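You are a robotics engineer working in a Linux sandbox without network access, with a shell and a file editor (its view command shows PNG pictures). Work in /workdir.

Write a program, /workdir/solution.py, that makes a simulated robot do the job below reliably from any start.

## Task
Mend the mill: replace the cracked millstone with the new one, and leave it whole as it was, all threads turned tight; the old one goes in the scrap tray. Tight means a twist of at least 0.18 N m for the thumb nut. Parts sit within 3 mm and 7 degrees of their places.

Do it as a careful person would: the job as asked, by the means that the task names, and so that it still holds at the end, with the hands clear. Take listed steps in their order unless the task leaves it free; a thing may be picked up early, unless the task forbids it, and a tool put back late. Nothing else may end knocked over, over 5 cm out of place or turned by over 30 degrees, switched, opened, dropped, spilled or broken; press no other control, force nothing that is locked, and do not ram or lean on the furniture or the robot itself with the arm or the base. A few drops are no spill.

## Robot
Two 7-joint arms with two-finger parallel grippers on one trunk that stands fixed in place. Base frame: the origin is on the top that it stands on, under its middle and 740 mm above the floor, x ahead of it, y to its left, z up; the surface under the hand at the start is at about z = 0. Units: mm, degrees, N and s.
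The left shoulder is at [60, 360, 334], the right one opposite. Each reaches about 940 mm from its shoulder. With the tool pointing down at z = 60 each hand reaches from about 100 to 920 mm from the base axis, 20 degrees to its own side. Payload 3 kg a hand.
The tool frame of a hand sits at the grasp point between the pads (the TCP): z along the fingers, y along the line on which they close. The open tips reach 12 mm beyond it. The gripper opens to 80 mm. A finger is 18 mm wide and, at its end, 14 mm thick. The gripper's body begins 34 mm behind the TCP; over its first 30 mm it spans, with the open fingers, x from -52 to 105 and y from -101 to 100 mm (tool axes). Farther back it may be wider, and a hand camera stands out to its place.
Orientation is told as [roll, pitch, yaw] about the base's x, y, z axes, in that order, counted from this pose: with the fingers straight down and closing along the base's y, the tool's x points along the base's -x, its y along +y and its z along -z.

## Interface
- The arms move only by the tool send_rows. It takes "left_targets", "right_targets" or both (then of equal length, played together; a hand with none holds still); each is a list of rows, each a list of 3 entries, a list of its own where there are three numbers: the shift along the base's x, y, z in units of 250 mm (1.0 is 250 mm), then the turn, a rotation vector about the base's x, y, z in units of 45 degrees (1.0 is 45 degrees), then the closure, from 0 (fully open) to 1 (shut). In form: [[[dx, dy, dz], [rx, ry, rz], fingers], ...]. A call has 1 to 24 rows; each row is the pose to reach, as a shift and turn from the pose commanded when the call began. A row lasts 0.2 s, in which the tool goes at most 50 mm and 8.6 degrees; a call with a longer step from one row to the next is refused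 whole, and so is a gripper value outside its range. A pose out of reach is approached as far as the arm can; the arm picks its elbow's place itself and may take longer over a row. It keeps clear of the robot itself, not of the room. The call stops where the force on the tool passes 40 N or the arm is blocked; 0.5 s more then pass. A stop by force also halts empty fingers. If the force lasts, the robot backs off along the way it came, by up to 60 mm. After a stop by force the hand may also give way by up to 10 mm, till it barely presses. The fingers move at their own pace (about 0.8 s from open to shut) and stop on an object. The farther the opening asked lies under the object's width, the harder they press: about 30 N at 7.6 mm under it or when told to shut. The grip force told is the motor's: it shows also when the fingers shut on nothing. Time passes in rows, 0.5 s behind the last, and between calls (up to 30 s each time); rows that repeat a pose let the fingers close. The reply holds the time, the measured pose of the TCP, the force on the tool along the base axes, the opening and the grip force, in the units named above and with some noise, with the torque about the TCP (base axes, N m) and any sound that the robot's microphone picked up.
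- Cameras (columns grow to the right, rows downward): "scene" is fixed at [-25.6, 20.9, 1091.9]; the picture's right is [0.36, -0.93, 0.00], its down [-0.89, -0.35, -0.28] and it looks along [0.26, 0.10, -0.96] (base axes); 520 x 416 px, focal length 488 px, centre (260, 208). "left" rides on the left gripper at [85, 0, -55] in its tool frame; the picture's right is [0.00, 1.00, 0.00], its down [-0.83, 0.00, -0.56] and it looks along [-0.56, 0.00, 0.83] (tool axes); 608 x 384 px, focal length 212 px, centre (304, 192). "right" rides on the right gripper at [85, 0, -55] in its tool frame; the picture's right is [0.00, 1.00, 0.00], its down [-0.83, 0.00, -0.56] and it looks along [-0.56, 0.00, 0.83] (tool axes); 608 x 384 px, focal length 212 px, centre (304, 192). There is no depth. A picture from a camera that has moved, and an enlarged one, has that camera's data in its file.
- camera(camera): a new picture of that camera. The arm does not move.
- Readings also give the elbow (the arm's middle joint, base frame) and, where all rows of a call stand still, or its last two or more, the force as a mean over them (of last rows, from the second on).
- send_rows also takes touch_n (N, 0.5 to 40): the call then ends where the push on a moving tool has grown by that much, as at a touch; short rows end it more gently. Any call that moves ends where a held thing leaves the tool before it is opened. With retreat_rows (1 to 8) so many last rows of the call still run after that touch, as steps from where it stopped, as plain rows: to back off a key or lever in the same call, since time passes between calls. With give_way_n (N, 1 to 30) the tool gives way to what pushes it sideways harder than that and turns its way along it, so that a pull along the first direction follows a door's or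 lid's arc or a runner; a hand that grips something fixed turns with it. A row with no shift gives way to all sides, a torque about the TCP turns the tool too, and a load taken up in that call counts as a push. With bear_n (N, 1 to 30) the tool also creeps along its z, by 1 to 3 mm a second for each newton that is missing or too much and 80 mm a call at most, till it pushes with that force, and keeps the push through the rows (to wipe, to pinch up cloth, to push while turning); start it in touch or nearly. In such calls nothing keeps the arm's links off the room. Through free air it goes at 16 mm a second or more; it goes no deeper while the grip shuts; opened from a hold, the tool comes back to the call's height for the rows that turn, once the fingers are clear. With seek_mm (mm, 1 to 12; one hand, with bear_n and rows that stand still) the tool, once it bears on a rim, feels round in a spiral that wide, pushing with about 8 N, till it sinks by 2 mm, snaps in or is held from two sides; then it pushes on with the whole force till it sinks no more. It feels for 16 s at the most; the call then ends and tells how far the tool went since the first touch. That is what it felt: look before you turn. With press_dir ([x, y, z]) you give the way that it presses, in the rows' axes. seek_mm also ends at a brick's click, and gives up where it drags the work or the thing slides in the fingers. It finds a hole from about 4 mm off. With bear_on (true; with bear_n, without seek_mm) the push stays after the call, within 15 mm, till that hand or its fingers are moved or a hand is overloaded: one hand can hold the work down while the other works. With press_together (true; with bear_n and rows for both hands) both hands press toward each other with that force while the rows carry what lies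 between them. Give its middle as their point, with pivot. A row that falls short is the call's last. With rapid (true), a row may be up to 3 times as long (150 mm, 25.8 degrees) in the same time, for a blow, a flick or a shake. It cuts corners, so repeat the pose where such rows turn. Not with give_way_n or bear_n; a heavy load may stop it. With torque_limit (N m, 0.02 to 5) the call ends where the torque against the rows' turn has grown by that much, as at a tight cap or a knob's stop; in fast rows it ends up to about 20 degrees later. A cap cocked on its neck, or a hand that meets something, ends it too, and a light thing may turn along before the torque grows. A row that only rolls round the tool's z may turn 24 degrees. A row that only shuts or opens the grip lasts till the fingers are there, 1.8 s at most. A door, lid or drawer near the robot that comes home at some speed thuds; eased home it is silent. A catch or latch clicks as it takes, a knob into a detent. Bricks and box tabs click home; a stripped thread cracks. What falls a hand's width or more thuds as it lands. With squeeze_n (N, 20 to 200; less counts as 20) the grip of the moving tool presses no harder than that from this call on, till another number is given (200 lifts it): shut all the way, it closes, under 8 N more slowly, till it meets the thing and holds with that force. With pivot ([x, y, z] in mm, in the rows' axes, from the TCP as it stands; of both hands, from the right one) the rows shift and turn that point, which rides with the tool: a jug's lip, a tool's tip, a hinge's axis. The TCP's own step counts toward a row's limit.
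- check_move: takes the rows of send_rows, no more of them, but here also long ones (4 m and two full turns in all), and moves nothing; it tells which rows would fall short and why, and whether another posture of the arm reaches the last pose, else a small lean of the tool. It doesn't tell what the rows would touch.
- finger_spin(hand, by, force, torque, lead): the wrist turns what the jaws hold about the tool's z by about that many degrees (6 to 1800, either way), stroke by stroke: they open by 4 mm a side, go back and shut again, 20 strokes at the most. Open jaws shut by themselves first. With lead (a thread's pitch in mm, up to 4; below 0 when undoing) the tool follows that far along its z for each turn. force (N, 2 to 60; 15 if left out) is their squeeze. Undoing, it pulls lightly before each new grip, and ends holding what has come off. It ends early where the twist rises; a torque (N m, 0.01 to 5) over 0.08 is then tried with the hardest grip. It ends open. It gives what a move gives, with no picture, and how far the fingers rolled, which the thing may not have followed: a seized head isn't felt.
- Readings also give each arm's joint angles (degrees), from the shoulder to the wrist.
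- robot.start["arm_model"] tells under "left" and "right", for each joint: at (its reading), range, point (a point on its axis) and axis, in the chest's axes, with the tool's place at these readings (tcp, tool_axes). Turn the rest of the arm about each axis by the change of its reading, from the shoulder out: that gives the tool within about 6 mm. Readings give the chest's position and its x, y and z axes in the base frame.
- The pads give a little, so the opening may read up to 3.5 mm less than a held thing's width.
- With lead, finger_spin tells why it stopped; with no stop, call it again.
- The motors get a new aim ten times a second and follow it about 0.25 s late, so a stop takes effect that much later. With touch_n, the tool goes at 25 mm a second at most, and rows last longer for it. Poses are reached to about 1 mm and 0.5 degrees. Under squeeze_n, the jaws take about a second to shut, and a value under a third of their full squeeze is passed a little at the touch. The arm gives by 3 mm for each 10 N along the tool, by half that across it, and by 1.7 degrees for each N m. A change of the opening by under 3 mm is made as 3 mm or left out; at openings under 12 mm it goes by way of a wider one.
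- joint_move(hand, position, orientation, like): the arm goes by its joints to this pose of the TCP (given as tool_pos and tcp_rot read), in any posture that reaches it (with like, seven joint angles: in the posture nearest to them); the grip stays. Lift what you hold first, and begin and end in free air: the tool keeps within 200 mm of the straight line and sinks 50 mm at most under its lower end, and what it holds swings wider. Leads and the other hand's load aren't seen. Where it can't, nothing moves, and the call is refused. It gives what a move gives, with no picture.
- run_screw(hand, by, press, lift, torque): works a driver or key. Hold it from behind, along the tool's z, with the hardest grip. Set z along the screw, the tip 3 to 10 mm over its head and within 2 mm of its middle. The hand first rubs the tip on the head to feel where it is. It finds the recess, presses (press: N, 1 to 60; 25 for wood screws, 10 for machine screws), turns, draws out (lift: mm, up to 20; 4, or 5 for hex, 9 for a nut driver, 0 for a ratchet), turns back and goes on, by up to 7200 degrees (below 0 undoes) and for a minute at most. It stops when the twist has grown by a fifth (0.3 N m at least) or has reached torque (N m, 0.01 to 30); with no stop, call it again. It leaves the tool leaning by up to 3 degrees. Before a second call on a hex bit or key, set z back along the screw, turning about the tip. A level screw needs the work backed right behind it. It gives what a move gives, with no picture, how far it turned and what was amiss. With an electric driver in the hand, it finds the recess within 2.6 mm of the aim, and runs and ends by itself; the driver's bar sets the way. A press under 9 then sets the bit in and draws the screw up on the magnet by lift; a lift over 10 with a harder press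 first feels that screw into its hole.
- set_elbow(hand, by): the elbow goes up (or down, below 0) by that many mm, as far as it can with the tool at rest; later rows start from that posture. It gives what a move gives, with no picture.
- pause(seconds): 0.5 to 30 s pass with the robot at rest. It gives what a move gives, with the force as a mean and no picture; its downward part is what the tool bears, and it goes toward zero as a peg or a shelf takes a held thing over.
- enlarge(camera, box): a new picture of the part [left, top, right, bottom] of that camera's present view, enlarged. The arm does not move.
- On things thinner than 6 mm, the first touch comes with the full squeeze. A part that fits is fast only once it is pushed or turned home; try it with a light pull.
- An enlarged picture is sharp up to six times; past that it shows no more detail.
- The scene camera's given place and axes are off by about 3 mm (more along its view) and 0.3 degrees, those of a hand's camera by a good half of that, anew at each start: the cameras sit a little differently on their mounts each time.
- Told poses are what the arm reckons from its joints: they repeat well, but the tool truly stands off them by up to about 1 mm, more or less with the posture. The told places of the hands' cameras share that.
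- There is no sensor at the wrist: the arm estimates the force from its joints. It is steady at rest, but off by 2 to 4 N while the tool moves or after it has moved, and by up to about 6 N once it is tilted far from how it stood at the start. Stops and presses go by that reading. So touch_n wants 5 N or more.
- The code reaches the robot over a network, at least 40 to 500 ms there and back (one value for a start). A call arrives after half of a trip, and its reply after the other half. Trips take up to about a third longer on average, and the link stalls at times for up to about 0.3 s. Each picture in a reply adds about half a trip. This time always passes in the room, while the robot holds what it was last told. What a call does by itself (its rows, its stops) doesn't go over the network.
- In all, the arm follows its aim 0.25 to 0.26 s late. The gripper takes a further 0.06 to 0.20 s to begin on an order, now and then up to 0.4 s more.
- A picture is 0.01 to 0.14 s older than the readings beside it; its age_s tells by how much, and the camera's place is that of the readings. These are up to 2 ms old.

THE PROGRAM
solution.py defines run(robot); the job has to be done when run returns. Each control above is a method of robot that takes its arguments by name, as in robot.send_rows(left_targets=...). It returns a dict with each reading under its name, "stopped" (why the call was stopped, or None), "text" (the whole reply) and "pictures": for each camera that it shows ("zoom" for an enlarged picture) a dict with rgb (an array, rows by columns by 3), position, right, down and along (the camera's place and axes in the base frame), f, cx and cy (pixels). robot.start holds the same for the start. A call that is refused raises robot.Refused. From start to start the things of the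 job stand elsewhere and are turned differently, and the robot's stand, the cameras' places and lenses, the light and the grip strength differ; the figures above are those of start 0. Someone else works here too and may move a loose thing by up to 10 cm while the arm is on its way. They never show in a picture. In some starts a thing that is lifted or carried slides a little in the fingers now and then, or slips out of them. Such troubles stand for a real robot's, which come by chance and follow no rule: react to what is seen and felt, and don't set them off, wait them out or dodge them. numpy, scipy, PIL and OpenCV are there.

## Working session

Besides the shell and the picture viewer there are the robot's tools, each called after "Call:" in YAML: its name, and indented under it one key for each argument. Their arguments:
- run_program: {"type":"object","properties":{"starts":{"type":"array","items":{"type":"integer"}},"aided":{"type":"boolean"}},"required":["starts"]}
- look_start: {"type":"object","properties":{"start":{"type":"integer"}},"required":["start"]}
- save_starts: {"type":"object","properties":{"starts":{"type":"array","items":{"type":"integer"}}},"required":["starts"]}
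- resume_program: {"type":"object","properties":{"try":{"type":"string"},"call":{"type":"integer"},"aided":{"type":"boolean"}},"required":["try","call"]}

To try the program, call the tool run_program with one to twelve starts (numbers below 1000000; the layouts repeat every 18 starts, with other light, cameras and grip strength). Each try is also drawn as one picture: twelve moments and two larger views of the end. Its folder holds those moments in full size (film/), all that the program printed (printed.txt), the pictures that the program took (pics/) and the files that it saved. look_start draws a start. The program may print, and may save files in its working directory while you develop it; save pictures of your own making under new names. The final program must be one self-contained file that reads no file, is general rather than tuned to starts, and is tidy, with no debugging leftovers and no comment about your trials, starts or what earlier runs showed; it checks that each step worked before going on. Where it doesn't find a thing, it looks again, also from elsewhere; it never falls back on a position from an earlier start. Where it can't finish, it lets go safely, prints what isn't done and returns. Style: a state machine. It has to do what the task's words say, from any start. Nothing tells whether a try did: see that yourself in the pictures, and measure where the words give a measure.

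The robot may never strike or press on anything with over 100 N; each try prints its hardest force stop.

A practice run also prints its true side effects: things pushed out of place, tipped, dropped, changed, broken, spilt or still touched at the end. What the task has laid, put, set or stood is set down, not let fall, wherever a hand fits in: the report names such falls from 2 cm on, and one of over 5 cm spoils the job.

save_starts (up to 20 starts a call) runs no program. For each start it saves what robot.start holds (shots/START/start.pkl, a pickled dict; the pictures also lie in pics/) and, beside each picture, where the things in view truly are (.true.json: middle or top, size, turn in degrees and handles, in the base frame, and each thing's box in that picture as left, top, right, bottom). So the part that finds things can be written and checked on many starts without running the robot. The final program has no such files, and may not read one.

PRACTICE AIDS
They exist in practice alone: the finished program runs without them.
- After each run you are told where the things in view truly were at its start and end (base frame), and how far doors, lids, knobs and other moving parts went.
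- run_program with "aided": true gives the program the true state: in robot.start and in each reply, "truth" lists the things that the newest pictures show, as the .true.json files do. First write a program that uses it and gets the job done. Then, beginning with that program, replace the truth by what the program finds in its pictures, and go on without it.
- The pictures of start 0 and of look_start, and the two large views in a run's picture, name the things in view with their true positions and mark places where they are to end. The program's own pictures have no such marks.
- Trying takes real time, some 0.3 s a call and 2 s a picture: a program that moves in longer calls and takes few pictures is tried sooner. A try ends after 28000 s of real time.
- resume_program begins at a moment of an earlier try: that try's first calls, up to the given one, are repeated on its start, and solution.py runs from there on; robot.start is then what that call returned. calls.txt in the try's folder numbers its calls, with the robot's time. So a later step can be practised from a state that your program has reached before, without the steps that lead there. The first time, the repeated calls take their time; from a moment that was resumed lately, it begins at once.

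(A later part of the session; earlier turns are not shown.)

```bash
cd /workdir && cat src/40_job.py
```

```text
# ---------------------------------------------------------------- The job

class Job:
    """The state machine: each state does one step, checks it and returns the next state.

    clear_left_arm -> survey -> study_mill -> decide, which goes by where the parts are seen to be:
        search                                               for a thing that is lost
        approach -> [unscrew] -> lift -> set_aside or scrap  for a part that has to come off
        approach -> lift -> fit -> [screw_on]                for the part that goes on next
        slide, push_in                                       for a stone that no grip reaches
        inspect                                              when the mill is whole
    A state that fails raises Trouble, which leads by recover back to decide.
    """

    LOOKOUTS = [(340, 60, 430, 0, -5), (370, 60, 430, 0, 34), (330, -200, 430, -20, 15), (330, 220, 430, 30, 15)]
    MOST_STEPS, MOST_TROUBLES, MOST_NUDGES = 250, 15, 8

    def __init__(self, robot):
        self.robot = robot
        self.arm, self.idle_arm = Arm(robot, 'right'), Arm(robot, 'left')
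        self.room = Room([self.arm, self.idle_arm])
        self.matcher = Matcher(self.room)
        self.eye = Eye(robot, self.arm, self.matcher)
        self.views = []
        self.part = self.grip = None        # the part at hand, and the grip that is planned on it
        self.fitting = False                # whether that grip serves on the spindle
        self.way_out = []                   # poses that lead from the work back into free air
        self.spins = {}                     # the grips that the parts came off with
        self.lost = {}                      # things to search for, with their last known poses
        self.planned = []                   # the hand's poses for the step under way, if there is one
        self.failed = defaultdict(list)     # for each part, those of the steps that went wrong
        self.trouble = None                 # what went wrong last
        self.awkward = []                   # places from which a part could not be taken for fitting
        self.tries = self.nudges = 0        # approaches since the last good one; stones moved without a grip
        self.studied = self.jammed = self.tight = self.done = False

    def run(self):
        state, troubles = self.clear_left_arm, 0
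        for _ in range(self.MOST_STEPS):
            try:
                state = state()
            except Exception as trouble:    # whatever the cause, the hand must not be left at the work
                self.trouble, state, troubles = trouble, self.recover, troubles + 1
            if state is None or troubles > self.MOST_TROUBLES:
                break
        self.finish()

    # Moving about

    def try_travel(self, options, skip=(), least=2):
        """Go to the first pose of the best option that the arm can follow to its end; None if there is none."""
        arm, room = self.arm, self.room
        self.mind_elbow()
        failures = [self.failures_like(option.poses) for option in options]
        options = [option._replace(cost=option.cost + 50 * count) for option, count in zip(options, failures) if count < 4]
        for option in room.rank(arm, options, skip, least)[:20]:
            for way in room.routes(arm, option.poses[0]):
                if arm.can_follow(way + list(option.poses[1:])):
                    self.planned, self.way_out = [option.poses], []
                    arm.go(*way, step=30 if arm.held else 45)
                    self.mind_elbow()
                    return option
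        return None

    def travel(self, options, skip=()):
        option = self.try_travel(options, skip)
        if option is None:
            raise Trouble('there is no clear way to the next step')
        return option

    def mind_elbow(self):
        if self.room.before_wall(self.arm.elbow) < 240:
            self.arm.raise_elbow()

    def failures_like(self, poses):
        """How many steps went wrong that began or ended about as these poses do."""
        def alike(one, other):
            return length((one - other)[:3]) < 20 and abs(wrap(one[3] - other[3])) < 25

        return sum(alike(poses[0], failed[0]) or alike(poses[-1], failed[-1]) for failed in self.failed[self.part])

    def viewpoints(self, poses, costs):
        self.arm.opening = 80
        return [Option(cost, [pose], hand_spheres(80), None) for pose, cost in zip(poses, costs)]

    def back_out(self, **options):
        self.arm.go(*self.way_out, **options)
        self.way_out = []

    def withdraw(self):
        """Leave the work by the way that was planned or, where the arm cannot follow that, by the freest way up."""
        arm, spheres = self.arm, hand_spheres(self.arm.width)
        way, self.way_out, self.planned = [pose for pose in self.way_out if pose[2] > arm.aim[2] - 3], [], []
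        ends = shifted(arm.aim, *grid((0, -35, 35), (0, -35, 35), [50 * (arm.aim[2] < 380)]).T)
        slants = sorted(ends[1:], key=lambda end: -self.room.clearance(between(arm.aim, [end], 10, 1), spheres).min())
        for way in [way or ends[:1]] + [[end] for end in slants]:
            if arm.can_follow(way):
                arm.move(*way, step=20)
                break

    def over_spindle(self, pose, grip):
        return at(pose, max(200, SPINDLE_TOP + 18 + grip.up), *pose[3:])

    # Finding things

    def clear_left_arm(self):
        """Look from the left, then swing that arm round its base, where it leaves the table to the right one."""
        arm = self.idle_arm
        arm.go(at((330, 520), 520))
        self.views = [Eye(self.robot, arm, self.matcher).picture()]
        folded, lowered = [-30, 0, 125, 0, 95, 0], [5, 0, 120, 0, 62, 0]
        for azimuth, radius, height, like in ((75, 340, 540, folded), (135, 340, 540, folded), (135, 480, 370, lowered)):
            position = shifted(at(arm.shoulder, height, azimuth), radius)[:3].tolist()
            arm.read(self.robot.joint_move(hand=arm.hand, position=position, orientation=[0, 0, azimuth],
                                           like=[-azimuth, *like]))
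        return self.survey

    def survey(self):
        """Find the mill, the table and what stands on it, from as many lookouts as that takes."""
        room, matcher, views = self.room, self.matcher, self.views
        for count, lookout in enumerate(self.LOOKOUTS):
            self.arm.go(np.append(lookout, 0.))
            views.append(self.eye.picture())
            for name in (MILL, LEAFLET) if count else ():
                if name not in room.poses:
                    groups = itertools.chain(*matcher.ways_to_lie(name, matcher.spots(name, views)))
                    found = matcher.sweep(name, views, groups, 8)
                    if not found or found[0].score < Eye.SURE - 0.03 * (count - 1):
                        break
                    room.poses[name] = found[0].pose
                    if name == MILL:
                        room.poses[MILL][3] += matcher.spin(MILL, views, found[0].pose, 2)
                        room.poses.update({part: room.seat(part) for part in (OLD, RUNNER, NUT)})
                        room.table = matcher.table(views).pose
            if LEAFLET in room.poses:
                break
        if MILL not in room.poses:
            return None
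        for name in (TRAY, NEW):
            self.note(name, self.eye.hunt(name, views), room.poses[MILL])
        return self.study_mill

    def note(self, name, found, otherwise):
        if found.score < Eye.SURE:
            self.lost[name] = otherwise
        else:
            self.room.poses[name] = found.pose

    def study_mill(self):
        """Measure the mill closely from three sides: before the work, and whenever it may have been pushed."""
        room, views, turns = self.room, [], np.arange(-60, 61, 15)
        mill = room.poses[MILL]
        for turn, tilt in ((-80, 0), (30, 35), (100, 0)):
            self.travel(self.viewpoints(at(mill, 215, self.arm.azimuth(mill) + turn + turns, tilt), np.abs(turns)))
            views.append(self.eye.zoom(MILL, mill))
        if self.part is None:
            room.poses[CRANK] = self.matcher.sweep(CRANK, views, [room.seat(CRANK, np.arange(0, 360, 3))], 3)[0].pose
        else:
            room.move_mill(self.matcher.pushed_mill(views))
        pose, self.eye.mount = self.matcher.calibrate(views)
        room.move_mill(pose)
        if self.part is None:
            crank = self.matcher.settle(CRANK, views, room.poses.pop(CRANK))
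            if crank.score < Eye.SURE:
                raise Trouble('the crank is not seen on the mill')
            room.crank_turn = heading(crank.pose) - heading(pose)
            room.poses.update({part: room.seat(part) for part in (RUNNER, CRANK)})
        elif room.stack():
            self.look_at(room.stack()[-1])
        self.studied = True
        return self.decide

    def look_at(self, name):
        """Bring a thing's pose up to date from where the hand is; False where it has gone from there."""
        room = self.room
        before = room.poses.pop(name)
        pose = self.eye.find(name, before)
        if pose is None:
            self.lost[name] = before
            self.failed[self.part] += self.planned
            return False
        room.poses[name] = pose
        if name in room.stack() and room.seated(name):
            seat, risen = room.seat(name), pose[2] - PARTS[name].seat
            room.poses[name] = shifted(seat, up=min(risen, THREAD) * (name == NUT and risen > 3.2))
        return True

    def search(self):
        """Look for a lost thing from above its last place, then all over the table."""
        room, arm = self.room, self.arm
        name, last = next(iter(self.lost.items()))
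        places, best, stands = place(grid((0, -380, 380), (-230, 230), [0]), room.table), Found(last, 0), []
        for target in [last, room.poses[MILL]] + sorted(places, key=lambda point: apart(point, last)):
            nearer, height, turn, tilt = grid(range(-240, 241, 120), (250, 330, 400), range(-90, 151, 30), (34, 15)).T
            spots = shifted(at(target, yaw=arm.azimuth(target)), -nearer)
            poses = shifted(at(spots, height, spots[:, 3] + turn, tilt), 40 - height * np.tan(np.radians(34 - tilt)))
            costs = np.abs(nearer) / 4 + height / 8 - tilt + 60 * sum(apart(spots, stand) < 80 for stand in stands)
            roomy = apart(poses, arm.shoulder) > 370
            if self.try_travel(self.viewpoints(poses[roomy], costs[roomy])):
                view = self.eye.picture()
                stands.append(view.position)
                pose, score = self.eye.hunt(name, [view])
                if score > Eye.SURE:
                    best = best_of([best, Found(pose, score + 0.03 - apart(pose, last) / 8e3)])
            if best.score > Eye.PLAIN:
                break
        if not best.score:
            self.trouble = f'the {name} is nowhere to be seen'
            return None
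        room.poses[name] = best.pose
        del self.lost[name]
        return self.decide

    # Choosing the next step

    def decide(self):
        room = self.room
        stack, built = room.stack(), room.built()
        if not self.studied:
            return self.study_mill
        if self.lost:
            return self.search
        if room.strays():
            self.part = room.strays()[0]
        elif len(stack) > built:
            self.part = stack[-1]
        elif not room.scrapped():
            self.part = OLD
            if room.scrapped((66, 51, 45)) and self.nudges < self.MOST_NUDGES:
                return self.push_in
        elif built < len(ORDER) or not self.tight:
            self.part = ORDER[min(built, len(ORDER) - 1)]
        else:
            return self.inspect
        return self.approach

    def is_next(self, name):
        """Whether the mill is ready for this part."""
        room = self.room
        below = [other for other in room.stack() if other != name]
        return name in ORDER and below == ORDER[:ORDER.index(name)] and room.built() >= len(below) and not room.strays()

    def after_taking(self):
        if self.fitting and self.part == OLD and TRAY in self.room.poses:
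            return self.scrap
        return self.fit if self.fitting and self.is_next(self.part) else self.set_aside

    # Taking hold

    def grips_at(self, name, yaws, holds, tilts):
        """Grips that can right a part: (cost, grip, pose of the hand)."""
        pose = self.room.poses[name]
        for yaw, hold, tilt in itertools.product(yaws, holds, tilts):
            work = hand_on(place([(hold.x, 0, hold.z)], pose)[0], yaw, tilt)
            grip = Grip.of(work, pose, hold.width)
            cost = abs(tilt) / 5 + 2 * abs(grip.least_lean) + (name == CRANK) * (hold.x / 3 or abs(wrap(grip.spin, 180)))
            yield cost + 40 * (abs(wrap(grip.spin - self.spins.get(name, grip.spin))) > 5), grip, work

    def fitting_grips(self, name):
        """Those that serve on the spindle."""
        pose = self.room.poses[name]
        if not upright(pose) and not self.room.threaded(pose):
            return []
        spins = {CRANK: 180 + np.arange(-30, 31, 15), RUNNER: range(0, 360, 90)}
        yaws = heading(pose) - spins[name] if name in spins else range(0, 360, 10)
        return self.grips_at(name, yaws, PARTS[name].holds[:1], [STONE_TILT * (name in (OLD, NEW))])

    def loose_grips(self, name):
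        """Those that serve to set a part down better than it lies; an overturned crank is rolled on its side first."""
        pose = self.room.poses[name]
        yaws = range(0, 360, 10) if abs(wrap(pose[4], 180)) < 7 else pose[3] + np.array([0, 180])
        if name == CRANK and abs(wrap(pose[4])) > 150:
            yaws = heading(pose) + np.array([-150, -30, 30, 150])
        return self.grips_at(name, yaws, PARTS[name].holds[name == RUNNER:], range(-25, 51, 15))

    def pinches(self, name):
        """Holds from any side that the jaws fit, in the same form."""
        pose = self.room.poses[name]
        bulk, holds = place(SHAPES[name].bulk, pose), place([(hold.x, 0, hold.z) for hold in PARTS[name].holds], pose)
        points = np.linspace(holds[0], holds[-1], 2 * len(holds) - 1)
        angles_and_offsets = grid(range(0, 360, 15), (-30, 0, 20, 40), (0, -6), (0, 5))
        for point, (yaw, tilt, ahead, up) in itertools.product(points, angles_and_offsets):
            work = shifted(hand_on(point, yaw, tilt), ahead * np.sign(tilt), up=up)
            x, y, z = local(bulk, work).T
            across = y[(np.abs(x) < 10) & (np.abs(z) < 13)]
            if len(across) and np.ptp(across) < 68:
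                work, width = shifted(work, aside=(across.min() + across.max()) / 2), np.ptp(across) + 2
                yield abs(tilt) / 5 + 2 * (width - ahead + up), Pinch(work, pose, width), work

    def ways_to_take(self, name, grips):
        """Options for the grips: from above or, on the table, from the side, as to a stone under the mill's pan."""
< truncated lines 292-388 >
...e].hull, ((0, 0), (0, 1)))
        least, costs = min(5, room.clearance(pose, rim, [name]) - 0.5), self.spot_costs(name, ends)
        ends = [(costs[k], ends[k]) for k in np.argsort(costs)
                if room.clearance(between(pose, [ends[k]], 10, 1), rim, [name]).min() >= least][:8]
        options = []
        for (cost, end), off, yaw, tilt in itertools.product(ends, (0, 16), range(0, 360, 20), (0, 25)):
            press = shifted(at(pose, 29 + tilt / 12, bearing(pose - room.poses[MILL]), tilt), off, turn=yaw)
            poses = [shifted(press, up=65), press, press + end - pose]
            options.append(Option(cost + off + tilt, poses, hand_spheres(0), None))
        arm.opening = 80
        hover, press, end = self.travel(options, [name]).poses
        if self.look_at(name) and apart(room.poses[name], pose) < 5:
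            arm.jaws(0)
            self.way_out = [hover]
            arm.go(shifted(press, up=14))
            if not arm.feel(shifted(press, up=-6)) or abs(arm.pose[2] - press[2]) > 2.3:
                raise Trouble(f'the fingertips did not come to rest on the {name}')
            self.way_out = []
            arm.move(arm.aim + end - press, step=10, bear_n=10, press_dir=[0, 0, -1])
            room.poses[name] = room.poses[name] + at(arm.pose - press)
            arm.go(shifted(arm.aim, up=65))
            arm.jaws(80)
            self.look_at(name)
        return self.decide

    def push_in(self):
        """Push the old stone, which leans on the tray's rim, down into the tray with the shut fingertips."""
        arm, room, options = self.arm, self.room, []
        self.nudges += 1
        pose, middle = room.poses[OLD], SHAPES[OLD].centre(room.poses[OLD])
        way = bearing(room.poses[TRAY][:3] - middle)
        way += wrap(pose[3] - way, 180) * (not upright(pose))
        for turn in range(0, 360, 30):
            start, end = (shifted(at(middle, 47, way), ahead, turn=turn) for ahead in (-52, 10))
            options.append(Option(abs(wrap(turn, 180)) / 3, [shifted(start, up=65), start, end], hand_spheres(0), None))
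        arm.opening = 0
        _, start, end = self.travel(options, [OLD]).poses
        if not arm.feel(start):
            arm.feel(end)
        arm.go(shifted(arm.aim, up=90))
        arm.jaws(80)
        self.look_at(OLD)
        self.look_at(TRAY)
        return self.decide

    # Setting down

    def spot_costs(self, name, spots):
        """How ill each pose on the table suits the part."""
        room, arm = self.room, self.arm
        hull = place(SHAPES[name].hull[::3], spots)
        free = np.minimum(room.distance(hull, [name]), room.inside(hull) - 60).min(1)
        costs = 0.1 * (apart(spots, room.poses[MILL]) + apart(spots, arm.aim))
        costs += 1.2 * np.maximum(0, 70 - free) + 1e3 * (free < 20)
        costs += (0.4 if name in (OLD, NEW) else 0.15) * np.abs(apart(spots, arm.shoulder) - 480)
        costs += 60 * sum(apart(spots, other) < 70 for other in self.awkward)
        if name in (OLD, NEW):
            places, index = np.unique(spots[:, :2], axis=0, return_inverse=True)
            hands = at(places[:, None], LOWEST + 1, arm.azimuth(places)[:, None] + np.arange(-100, 171, 30), STONE_TILT)
            costs += 10 * np.maximum(0, 25 - room.ease_of_taking(arm, name, hands))[index]
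        if name != NEW and NEW in room.poses and NEW not in room.stack():
            costs += np.maximum(0, 220 - apart(spots, room.poses[NEW]))
        return costs + 1e3 * (apart(spots, room.poses.get(TRAY, room.poses[MILL])) < 90)

    def standing(self, spot, yaw, lean, floor=0):
        """The pose of the hand in which its load, leaning so, touches a floor at a spot."""
        grip = self.arm.grip
        work = grip.hand_pose(SHAPES[self.part].resting(at(spot, 0, yaw, lean, grip.spin), floor))
        return shifted(work, up=max(0, floor + LOWEST - 1 - work[2]))

    def set_down(self, work, floor):
        """Lower the load until it stands or the hand may go no lower, let go, draw back and see where it lies."""
        arm, name = self.arm, self.part
        short = place(SHAPES[name].hull, arm.grip.part_pose(work))[:, 2].min() - floor
        arm.go(shifted(work, up=18), step=25)
        if arm.feel(shifted(work, up=-3 if short > 5 else -10)) and arm.pose[2] > work[2] + 12:
            raise Trouble(f'the {name} met something on its way down')
        pose = arm.grip.part_pose(arm.pose)
        self.room.poses[name] = at(pose, floor, heading(pose)) if abs(pose[4]) < 40 else pose
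        arm.release()
        self.back_out()
        self.look_at(name)
        return self.decide

    def set_aside(self):
        """Put the part on a free spot; one that will not stand up yet goes where the next grip can right it."""
        arm, room, name = self.arm, self.room, self.part
        mill, grip = room.poses[MILL], arm.grip
        radius, angle, turn = grid((*range(140, 330, 30), 370, 430, 500), range(0, 360, 12), range(-60, 151, 30)).T
        spots = at(shifted(at(mill, yaw=angle), radius), 0, arm.azimuth(mill) + turn, 0, grip.spin)
        spots = spots[(np.abs(apart(spots, arm.shoulder) - 520) < 260) & (room.inside(spots[:, :3]) > 80)]
        costs = self.spot_costs(name, spots)
        best = np.argsort(costs)[:600]
        spots, costs, lean = spots[best], costs[best], wrap(grip.least_lean)
        if abs(lean) > 25:
            hands = at(spots[:, None], LOWEST + 3, spots[:, 3:4] + (0, 180), (50, -25) if lean > 0 else (-25, 50))
            costs += 10 * np.maximum(0, 20 - room.ease_of_taking(arm, name, hands))
        spheres = np.vstack([hand_spheres(grip.opening), load_spheres(name, grip)])
        works = [self.standing(spot, spot[3], lean) for spot in spots]
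        options = [Option(cost, [shifted(work, up=65), work], spheres, grip) for cost, work in zip(costs, works)]
        hover, work = self.travel(options).poses
        self.way_out = [hover]
        return self.set_down(work, 0)

    def scrap(self):
        """Lay the old stone in the tray.  It is held aslant, and leant to clear the rim; its low edge then touches first."""
        arm, room = self.arm, self.room
        tray, grip, options = room.poses[TRAY], arm.grip, []
        spheres = hand_spheres(72)
        for yaw, lean, off, short in itertools.product(range(0, 360, 15), (-15, -25, -7, 0),
                                                       ((0, 0), (22, 0), (-22, 0), (0, 12), (0, -12)), (0, 10)):
            work = shifted(self.standing(shifted(tray, *off), tray[3] + yaw, lean, TRAY_FLOOR), up=short)
            cost = abs(lean + 15) + 0.5 * np.hypot(*off) + 10 * short
            options.append(Option(cost, [shifted(work, 70, up=110), shifted(work, up=60), work], spheres, grip))
        option = self.travel(options)
        if not self.look_at(TRAY) or apart(*(place(SHAPES[TRAY].hull, pose) for pose in (tray, room.poses[TRAY]))).max() > 9:
            return self.after_taking
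        _, hover, work = option.poses + at(room.poses[TRAY] - tray)
        arm.go(hover, step=30)
        self.way_out = [shifted(work, up=80)]
        return self.set_down(work, TRAY_FLOOR)

    def fit(self):
        """Thread the part on the spindle and lower it to its seat, feeling for the way in where it catches."""
        arm, room, name = self.arm, self.room, self.part
        options = []
        for turn in range(0, 360, PARTS[name].period):
            work = arm.grip.hand_pose(room.seat(name, turn))
            options.append(Option(60 * (name == RUNNER and turn > 0), [self.over_spindle(work, arm.grip), work],
                                  hand_spheres(arm.width + 14), arm.grip))
        hover, work = self.travel(options, room.stack() + [SPINDLE]).poses
        seat = at(room.seat(name), PARTS[name].seat + THREAD * (name == NUT), work[3] + arm.grip.spin)
        self.check_grip()
        if not self.fitting:
            return self.set_aside
        self.way_out = [hover]
        work = arm.grip.hand_pose(seat)
        arm.go(shifted(work, up=SPINDLE_TOP - seat[2] + 12), step=20)
        for _ in range(4):
            touched = arm.feel(shifted(work, up=-8))
            if arm.pose[2] > work[2] + 2:
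                self.check_grip()
                work = arm.grip.hand_pose(seat)
            if touched and arm.pose[2] < work[2] + 3.5:
                break
            arm.send([arm.aim] * 2, bear_n=8, seek_mm=4, press_dir=[0, 0, -1])
        else:
            self.studied = False
            raise Trouble(f'the {name} does not go home')
        room.poses[name] = seat
        if name == NUT:
            arm.held = arm.grip = None
            return self.screw_on
        arm.release()
        self.back_out(step=20)
        self.look_at(name)
        return self.decide

    # The thread

    def on_nut(self, yaw, risen=None):
        """The pose of the hand on the nut, when that has risen so far from its seat."""
        room = self.room
        height = room.poses[NUT][2] if risen is None else PARTS[NUT].seat + np.clip(risen, 0, THREAD)
        return at(room.poses[MILL], height + PARTS[NUT].holds[0].z + 4, yaw)

    def stroke_range(self):
        """The widest range of yaws that the hand can sweep on the nut."""
        arm, room = self.arm, self.room
        yaws = arm.azimuth(room.poses[MILL]) + 45 + np.arange(-140, 141, 10.)
        clear = room.clearance(self.on_nut(yaws), hand_spheres(44), room.stack() + [SPINDLE]) > 6
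        spans = [(a, b) for a in range(0, len(yaws), 2) for b in range(a + 6, len(yaws), 2) if clear[a:b + 1].all()]
        reaches = functools.cache(lambda end: arm.can_follow([self.on_nut(yaws[end])]))
        for a, b in sorted(spans, key=lambda span: span[0] - span[1]):
            if reaches(a) and reaches(b):
                return yaws[a], yaws[b]
        raise Trouble('the hand has no room to turn the nut')

    def grasp_nut(self):
        if self.arm.opening:
            self.arm.jaws(0)
        if abs(self.arm.width - PARTS[NUT].holds[0].width) > 3.5:
            raise Trouble('the jaws did not shut on the nut')

    def stroke(self, start, end, **options):
        """Go back to one yaw with the jaws open, shut them, and turn the nut to the other."""
        arm, room, back = self.arm, self.room, self.on_nut(start)
        self.way_out = [shifted(self.on_nut(end), up=50)]
        if not arm.near(back):
            arm.jaws(41)
            arm.go(self.on_nut(arm.aim[3]), back, turn=23)
        self.grasp_nut()
        arm.move(shifted(back, up=PITCH * (end - start) / 360 - 0.8 * (end < start), turn=end - start), turn=23, **options)
        room.poses[NUT][2] = PARTS[NUT].seat + np.clip(self.risen() + PITCH * (arm.pose[3] - start) / 360, 0, THREAD)

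    def risen(self):
        return self.room.poses[NUT][2] - PARTS[NUT].seat

    def unscrew(self):
        """Turn the nut up its thread; one that has been off before may lie loose, and is pulled at before each stroke."""
        low, high = self.stroke_range()
        for _ in range(int(360 * (THREAD / PITCH + 5) / (high - low))):
            if (self.risen() > THREAD - 0.3 or NUT in self.room.handled) and self.comes_off():
                return self.lift
            self.stroke(low, high)
        raise Trouble('the nut does not come off')

    def comes_off(self):
        """Pull lightly on the nut: on its thread it holds the hand back."""
        arm = self.arm
        self.grasp_nut()
        aim, before = arm.aim, arm.pose[2]
        arm.move(shifted(aim, up=3), step=1)
        if arm.pose[2] - before > 2:
            return True
        arm.move(aim)
        return False

    def screw_on(self):
        """Run the nut down by long strokes, and let the wrist's own strokes tighten it."""
        arm = self.arm
        low, high = self.stroke_range()
        start, stops = np.clip(arm.aim[3], low + 20, high), 0
        while self.risen() > PITCH * ((start - low) / 360 + 0.2) and stops < 3:
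            self.stroke(start, low, torque_limit=TWIST)
            start, stops = high, stops + bool(arm.stopped)
        arm.jaws(41)
        yaw = np.clip(arm.azimuth(arm.aim) + 100, low, high)
        self.way_out = [shifted(self.on_nut(yaw), up=60)]
        arm.go(self.on_nut(yaw), turn=23)
        felt = 0
        for _ in range(8):
            arm.read(self.robot.finger_spin(hand=arm.hand, by=360, torque=TWIST, lead=PITCH, force=30))
            felt += 'torque' in arm.stopped
            if felt == 2:
                break
        self.tight = felt == 2
        arm.jaws(50)
        arm.go(shifted(arm.aim, up=60))
        self.way_out = []
        if not self.tight:
            raise Trouble('the nut does not get tight')
        return self.inspect

    # Ending

    def inspect(self):
        """See that the nut is down on the crank, and the old stone in the tray."""
        room, turns = self.room, np.arange(0, 360, 15)
        mill = room.poses[MILL]
        self.travel(self.viewpoints(at(mill, 215, self.arm.aim[3] + turns), np.abs(wrap(turns))))
        if not self.look_at(NUT) or room.built() < len(ORDER):
            return self.decide
        if self.risen():
            self.tight, self.jammed = False, True
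            raise Trouble('the nut is not down on the crank')
        self.travel(self.viewpoints(at(room.poses[TRAY], *grid((260, 330, 400), turns, (34, 15)).T), itertools.repeat(0)))
        self.done = self.look_at(TRAY) and self.look_at(OLD) and room.scrapped()
        return None if self.done else self.decide

    def recover(self):
        """Get the hand out into free air; a part that is still held is set aside, one that has slipped is sought."""
        arm = self.arm
        if arm.held and not arm.holds():
            self.lost[arm.held] = arm.grip.part_pose(arm.pose)
        else:
            self.failed[self.part] += self.planned
        if not arm.holds():
            arm.release()
        self.withdraw()
        if MILL not in self.room.poses:
            return self.survey if self.views else self.clear_left_arm
        self.fitting = False
        return self.after_taking if arm.held else self.decide

    def finish(self):
        """Put down what is held, lift the hand clear, and tell what is not done."""
        arm, room = self.arm, self.room
        for step in (self.recover, self.set_aside, self.recover):
            try:
                if not self.done and (arm.held or step == self.recover):
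                    step()
            except (Trouble, self.robot.Refused):
                pass
        if not self.done:
            built = room.built() if MILL in room.poses else 0
            left = [f'the {name} is not on the mill' for name in ORDER[built:]]
            left += ['the nut is not tight'] * (not self.tight)
            left += ['the cracked millstone is not in the tray'] * (not room.scrapped())
            print(f"Not done: {'; '.join(left) or 'the last check'}.  Last trouble: {self.trouble}.")


def run(robot):
    Job(robot).run()
```

```bash
cd /workdir && sed -n 288,392p src/40_job.py
```

```text
                yield abs(tilt) / 5 + 2 * (width - ahead + up), Pinch(work, pose, width), work

    def ways_to_take(self, name, grips):
        """Options for the grips: from above or, on the table, from the side, as to a stone under the mill's pan."""
        room, options, stray = self.room, [], name in self.room.strays()
        past_spindle = at(shifted(at((0, 0), yaw=bearing(room.poses[name] - room.poses[MILL])), 10), 50)
        for cost, grip, work in grips:
            hand = hand_spheres(grip.opening)
            if np.any(SHAPES[name].distance(local(place(hand[:, :3], work), room.poses[name])) < hand[:, 3]):
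                continue
            if name in room.stack():
                options.append(Option(cost, [self.over_spindle(work, grip), work], hand, grip))
                continue
            for out in (0,) if stray else (0, 60):
                poses = [shifted(work, out, up=65) + stray * past_spindle, shifted(work, out, up=6), work]
                free = room.clearance(between(work, poses[::-1], 8, 8), load_spheres(name, grip), [name])
                closer = min(6.5, free[0]) - free.min()
                if closer <= (0.5 if name in (OLD, NEW) and not stray else 3) and free[-3:].min() >= 6:
                    options.append(Option(cost + out / 6 + 10 * max(0, closer - 0.5), poses, hand, grip))
        return options

    def approach(self):
        """Bring the open jaws round the part, looking at it on the way."""
        arm, room, name = self.arm, self.room, self.part
        self.tries += 1
        self.failed[name] += self.planned * (self.tries > 2)
        threaded, pose = name in room.stack(), room.poses[name]
        skip = room.stack() + [SPINDLE] if threaded else [name]
        kinds = [self.fitting_grips] + [self.loose_grips, self.pinches] * (not threaded)
        ways = functools.cache(lambda grips: self.ways_to_take(name, grips(name)))
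        for least, grips in itertools.product((7, 2, -1), kinds):
            if least < 7 and name in (OLD, NEW) and upright(pose) and pose[2] < 2 and self.nudges < self.MOST_NUDGES:
                return self.slide
            arm.opening = min((way.grip.opening for way in ways(grips)), default=80)
            option = self.try_travel(ways(grips), skip, least)
            if option:
                break
        else:
            if name in room.strays() and room.stack():
                self.part = room.stack()[-1]
                return self.approach
            self.lost[name] = room.poses.pop(name)
            raise Trouble(f'the fingers cannot get at the {name}')
        self.fitting = grips == self.fitting_grips
        was_seated = threaded and room.seated(name)
        if not self.look_at(name) or threaded != (name in room.stack()) or threaded and was_seated < room.seated(name):
            return self.decide
        changes = [(wrap(work - option.poses[-1]), grip) for _, grip, work in grips(name)]
        change, self.grip = min(changes, key=lambda pair: length(pair[0]), default=(np.full(6, 99), None))
        if length(change) > 7:
            return self.decide
        *way_in, work = option.poses + change
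        self.way_out = [shifted(work, up=6)] + way_in[::-1]
        arm.opening = self.grip.opening
        arm.go(shifted(way_in[-1], up=20) if len(way_in) > 1 else shifted(work, up=25))
        if arm.feel(*way_in[1:], work, force=10):
            raise Trouble(f'the fingers did not get down to the {name}')
        if not threaded and self.tries < 5:
            found = self.eye.check(name, room.poses[name])
            if found.score < Eye.PLAUSIBLE or found.score > Eye.SURE and not agree(name, found.pose, room.poses[name]):
                self.back_out()
                return self.decide
        self.tries = 0
        if name == NUT and threaded:
            return self.screw_on if self.is_next(NUT) and not self.jammed else self.unscrew
        return self.lift

    def lift(self):
        arm, room, name, grip = self.arm, self.room, self.part, self.grip
        room.handled.add(name)
        self.studied &= name not in room.strays()
        arm.jaws(0)
        if isinstance(grip, Pinch) and arm.width > 5:
            grip = grip._replace(width=arm.width)
        if not -3.5 < arm.width - grip.width < 2.5:
            raise Trouble(f'the jaws did not shut on the {name}')
        if name in (CRANK, RUNNER) and name in room.stack() and room.seated(name):
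            self.spins[name] = grip.spin
        arm.held, arm.grip = name, grip
        self.awkward += [room.poses.pop(name)] * (not self.fitting)
        self.tight = self.jammed = False
        self.back_out(step=12)
        if isinstance(grip, Grip):
            self.check_grip()
        self.fitting = self.fitting and abs(arm.grip.tilt - STONE_TILT * (name in (OLD, NEW))) < 9
        return self.after_taking

    def check_grip(self):
        """See how the part sits in the fingers; one that has slid far is not fitted from this grip."""
        grip = self.eye.check_grip()
        if grip is None or length(np.subtract(grip[:3], self.grip[:3])) > 5:
            self.fitting = False
        self.arm.grip = grip or self.arm.grip

    def slide(self):
        """Draw a stone that no grip can reach into the open, with the shut fingertips on its top."""
        arm, room, name = self.arm, self.room, self.part
        self.nudges += 1
        pose = room.poses[name]
        ends = pose + at(shifted(at((0, 0), yaw=np.arange(0, 360, 10)[:, None]), np.array([50, 90, 130])).reshape(-1, 6))
        rim = np.pad(SHAPES[name].hull, ((0, 0), (0, 1)))
        least, costs = min(5, room.clearance(pose, rim, [name]) - 0.5), self.spot_costs(name, ends)
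        ends = [(costs[k], ends[k]) for k in np.argsort(costs)
                if room.clearance(between(pose, [ends[k]], 10, 1), rim, [name]).min() >= least][:8]
        options = []
```

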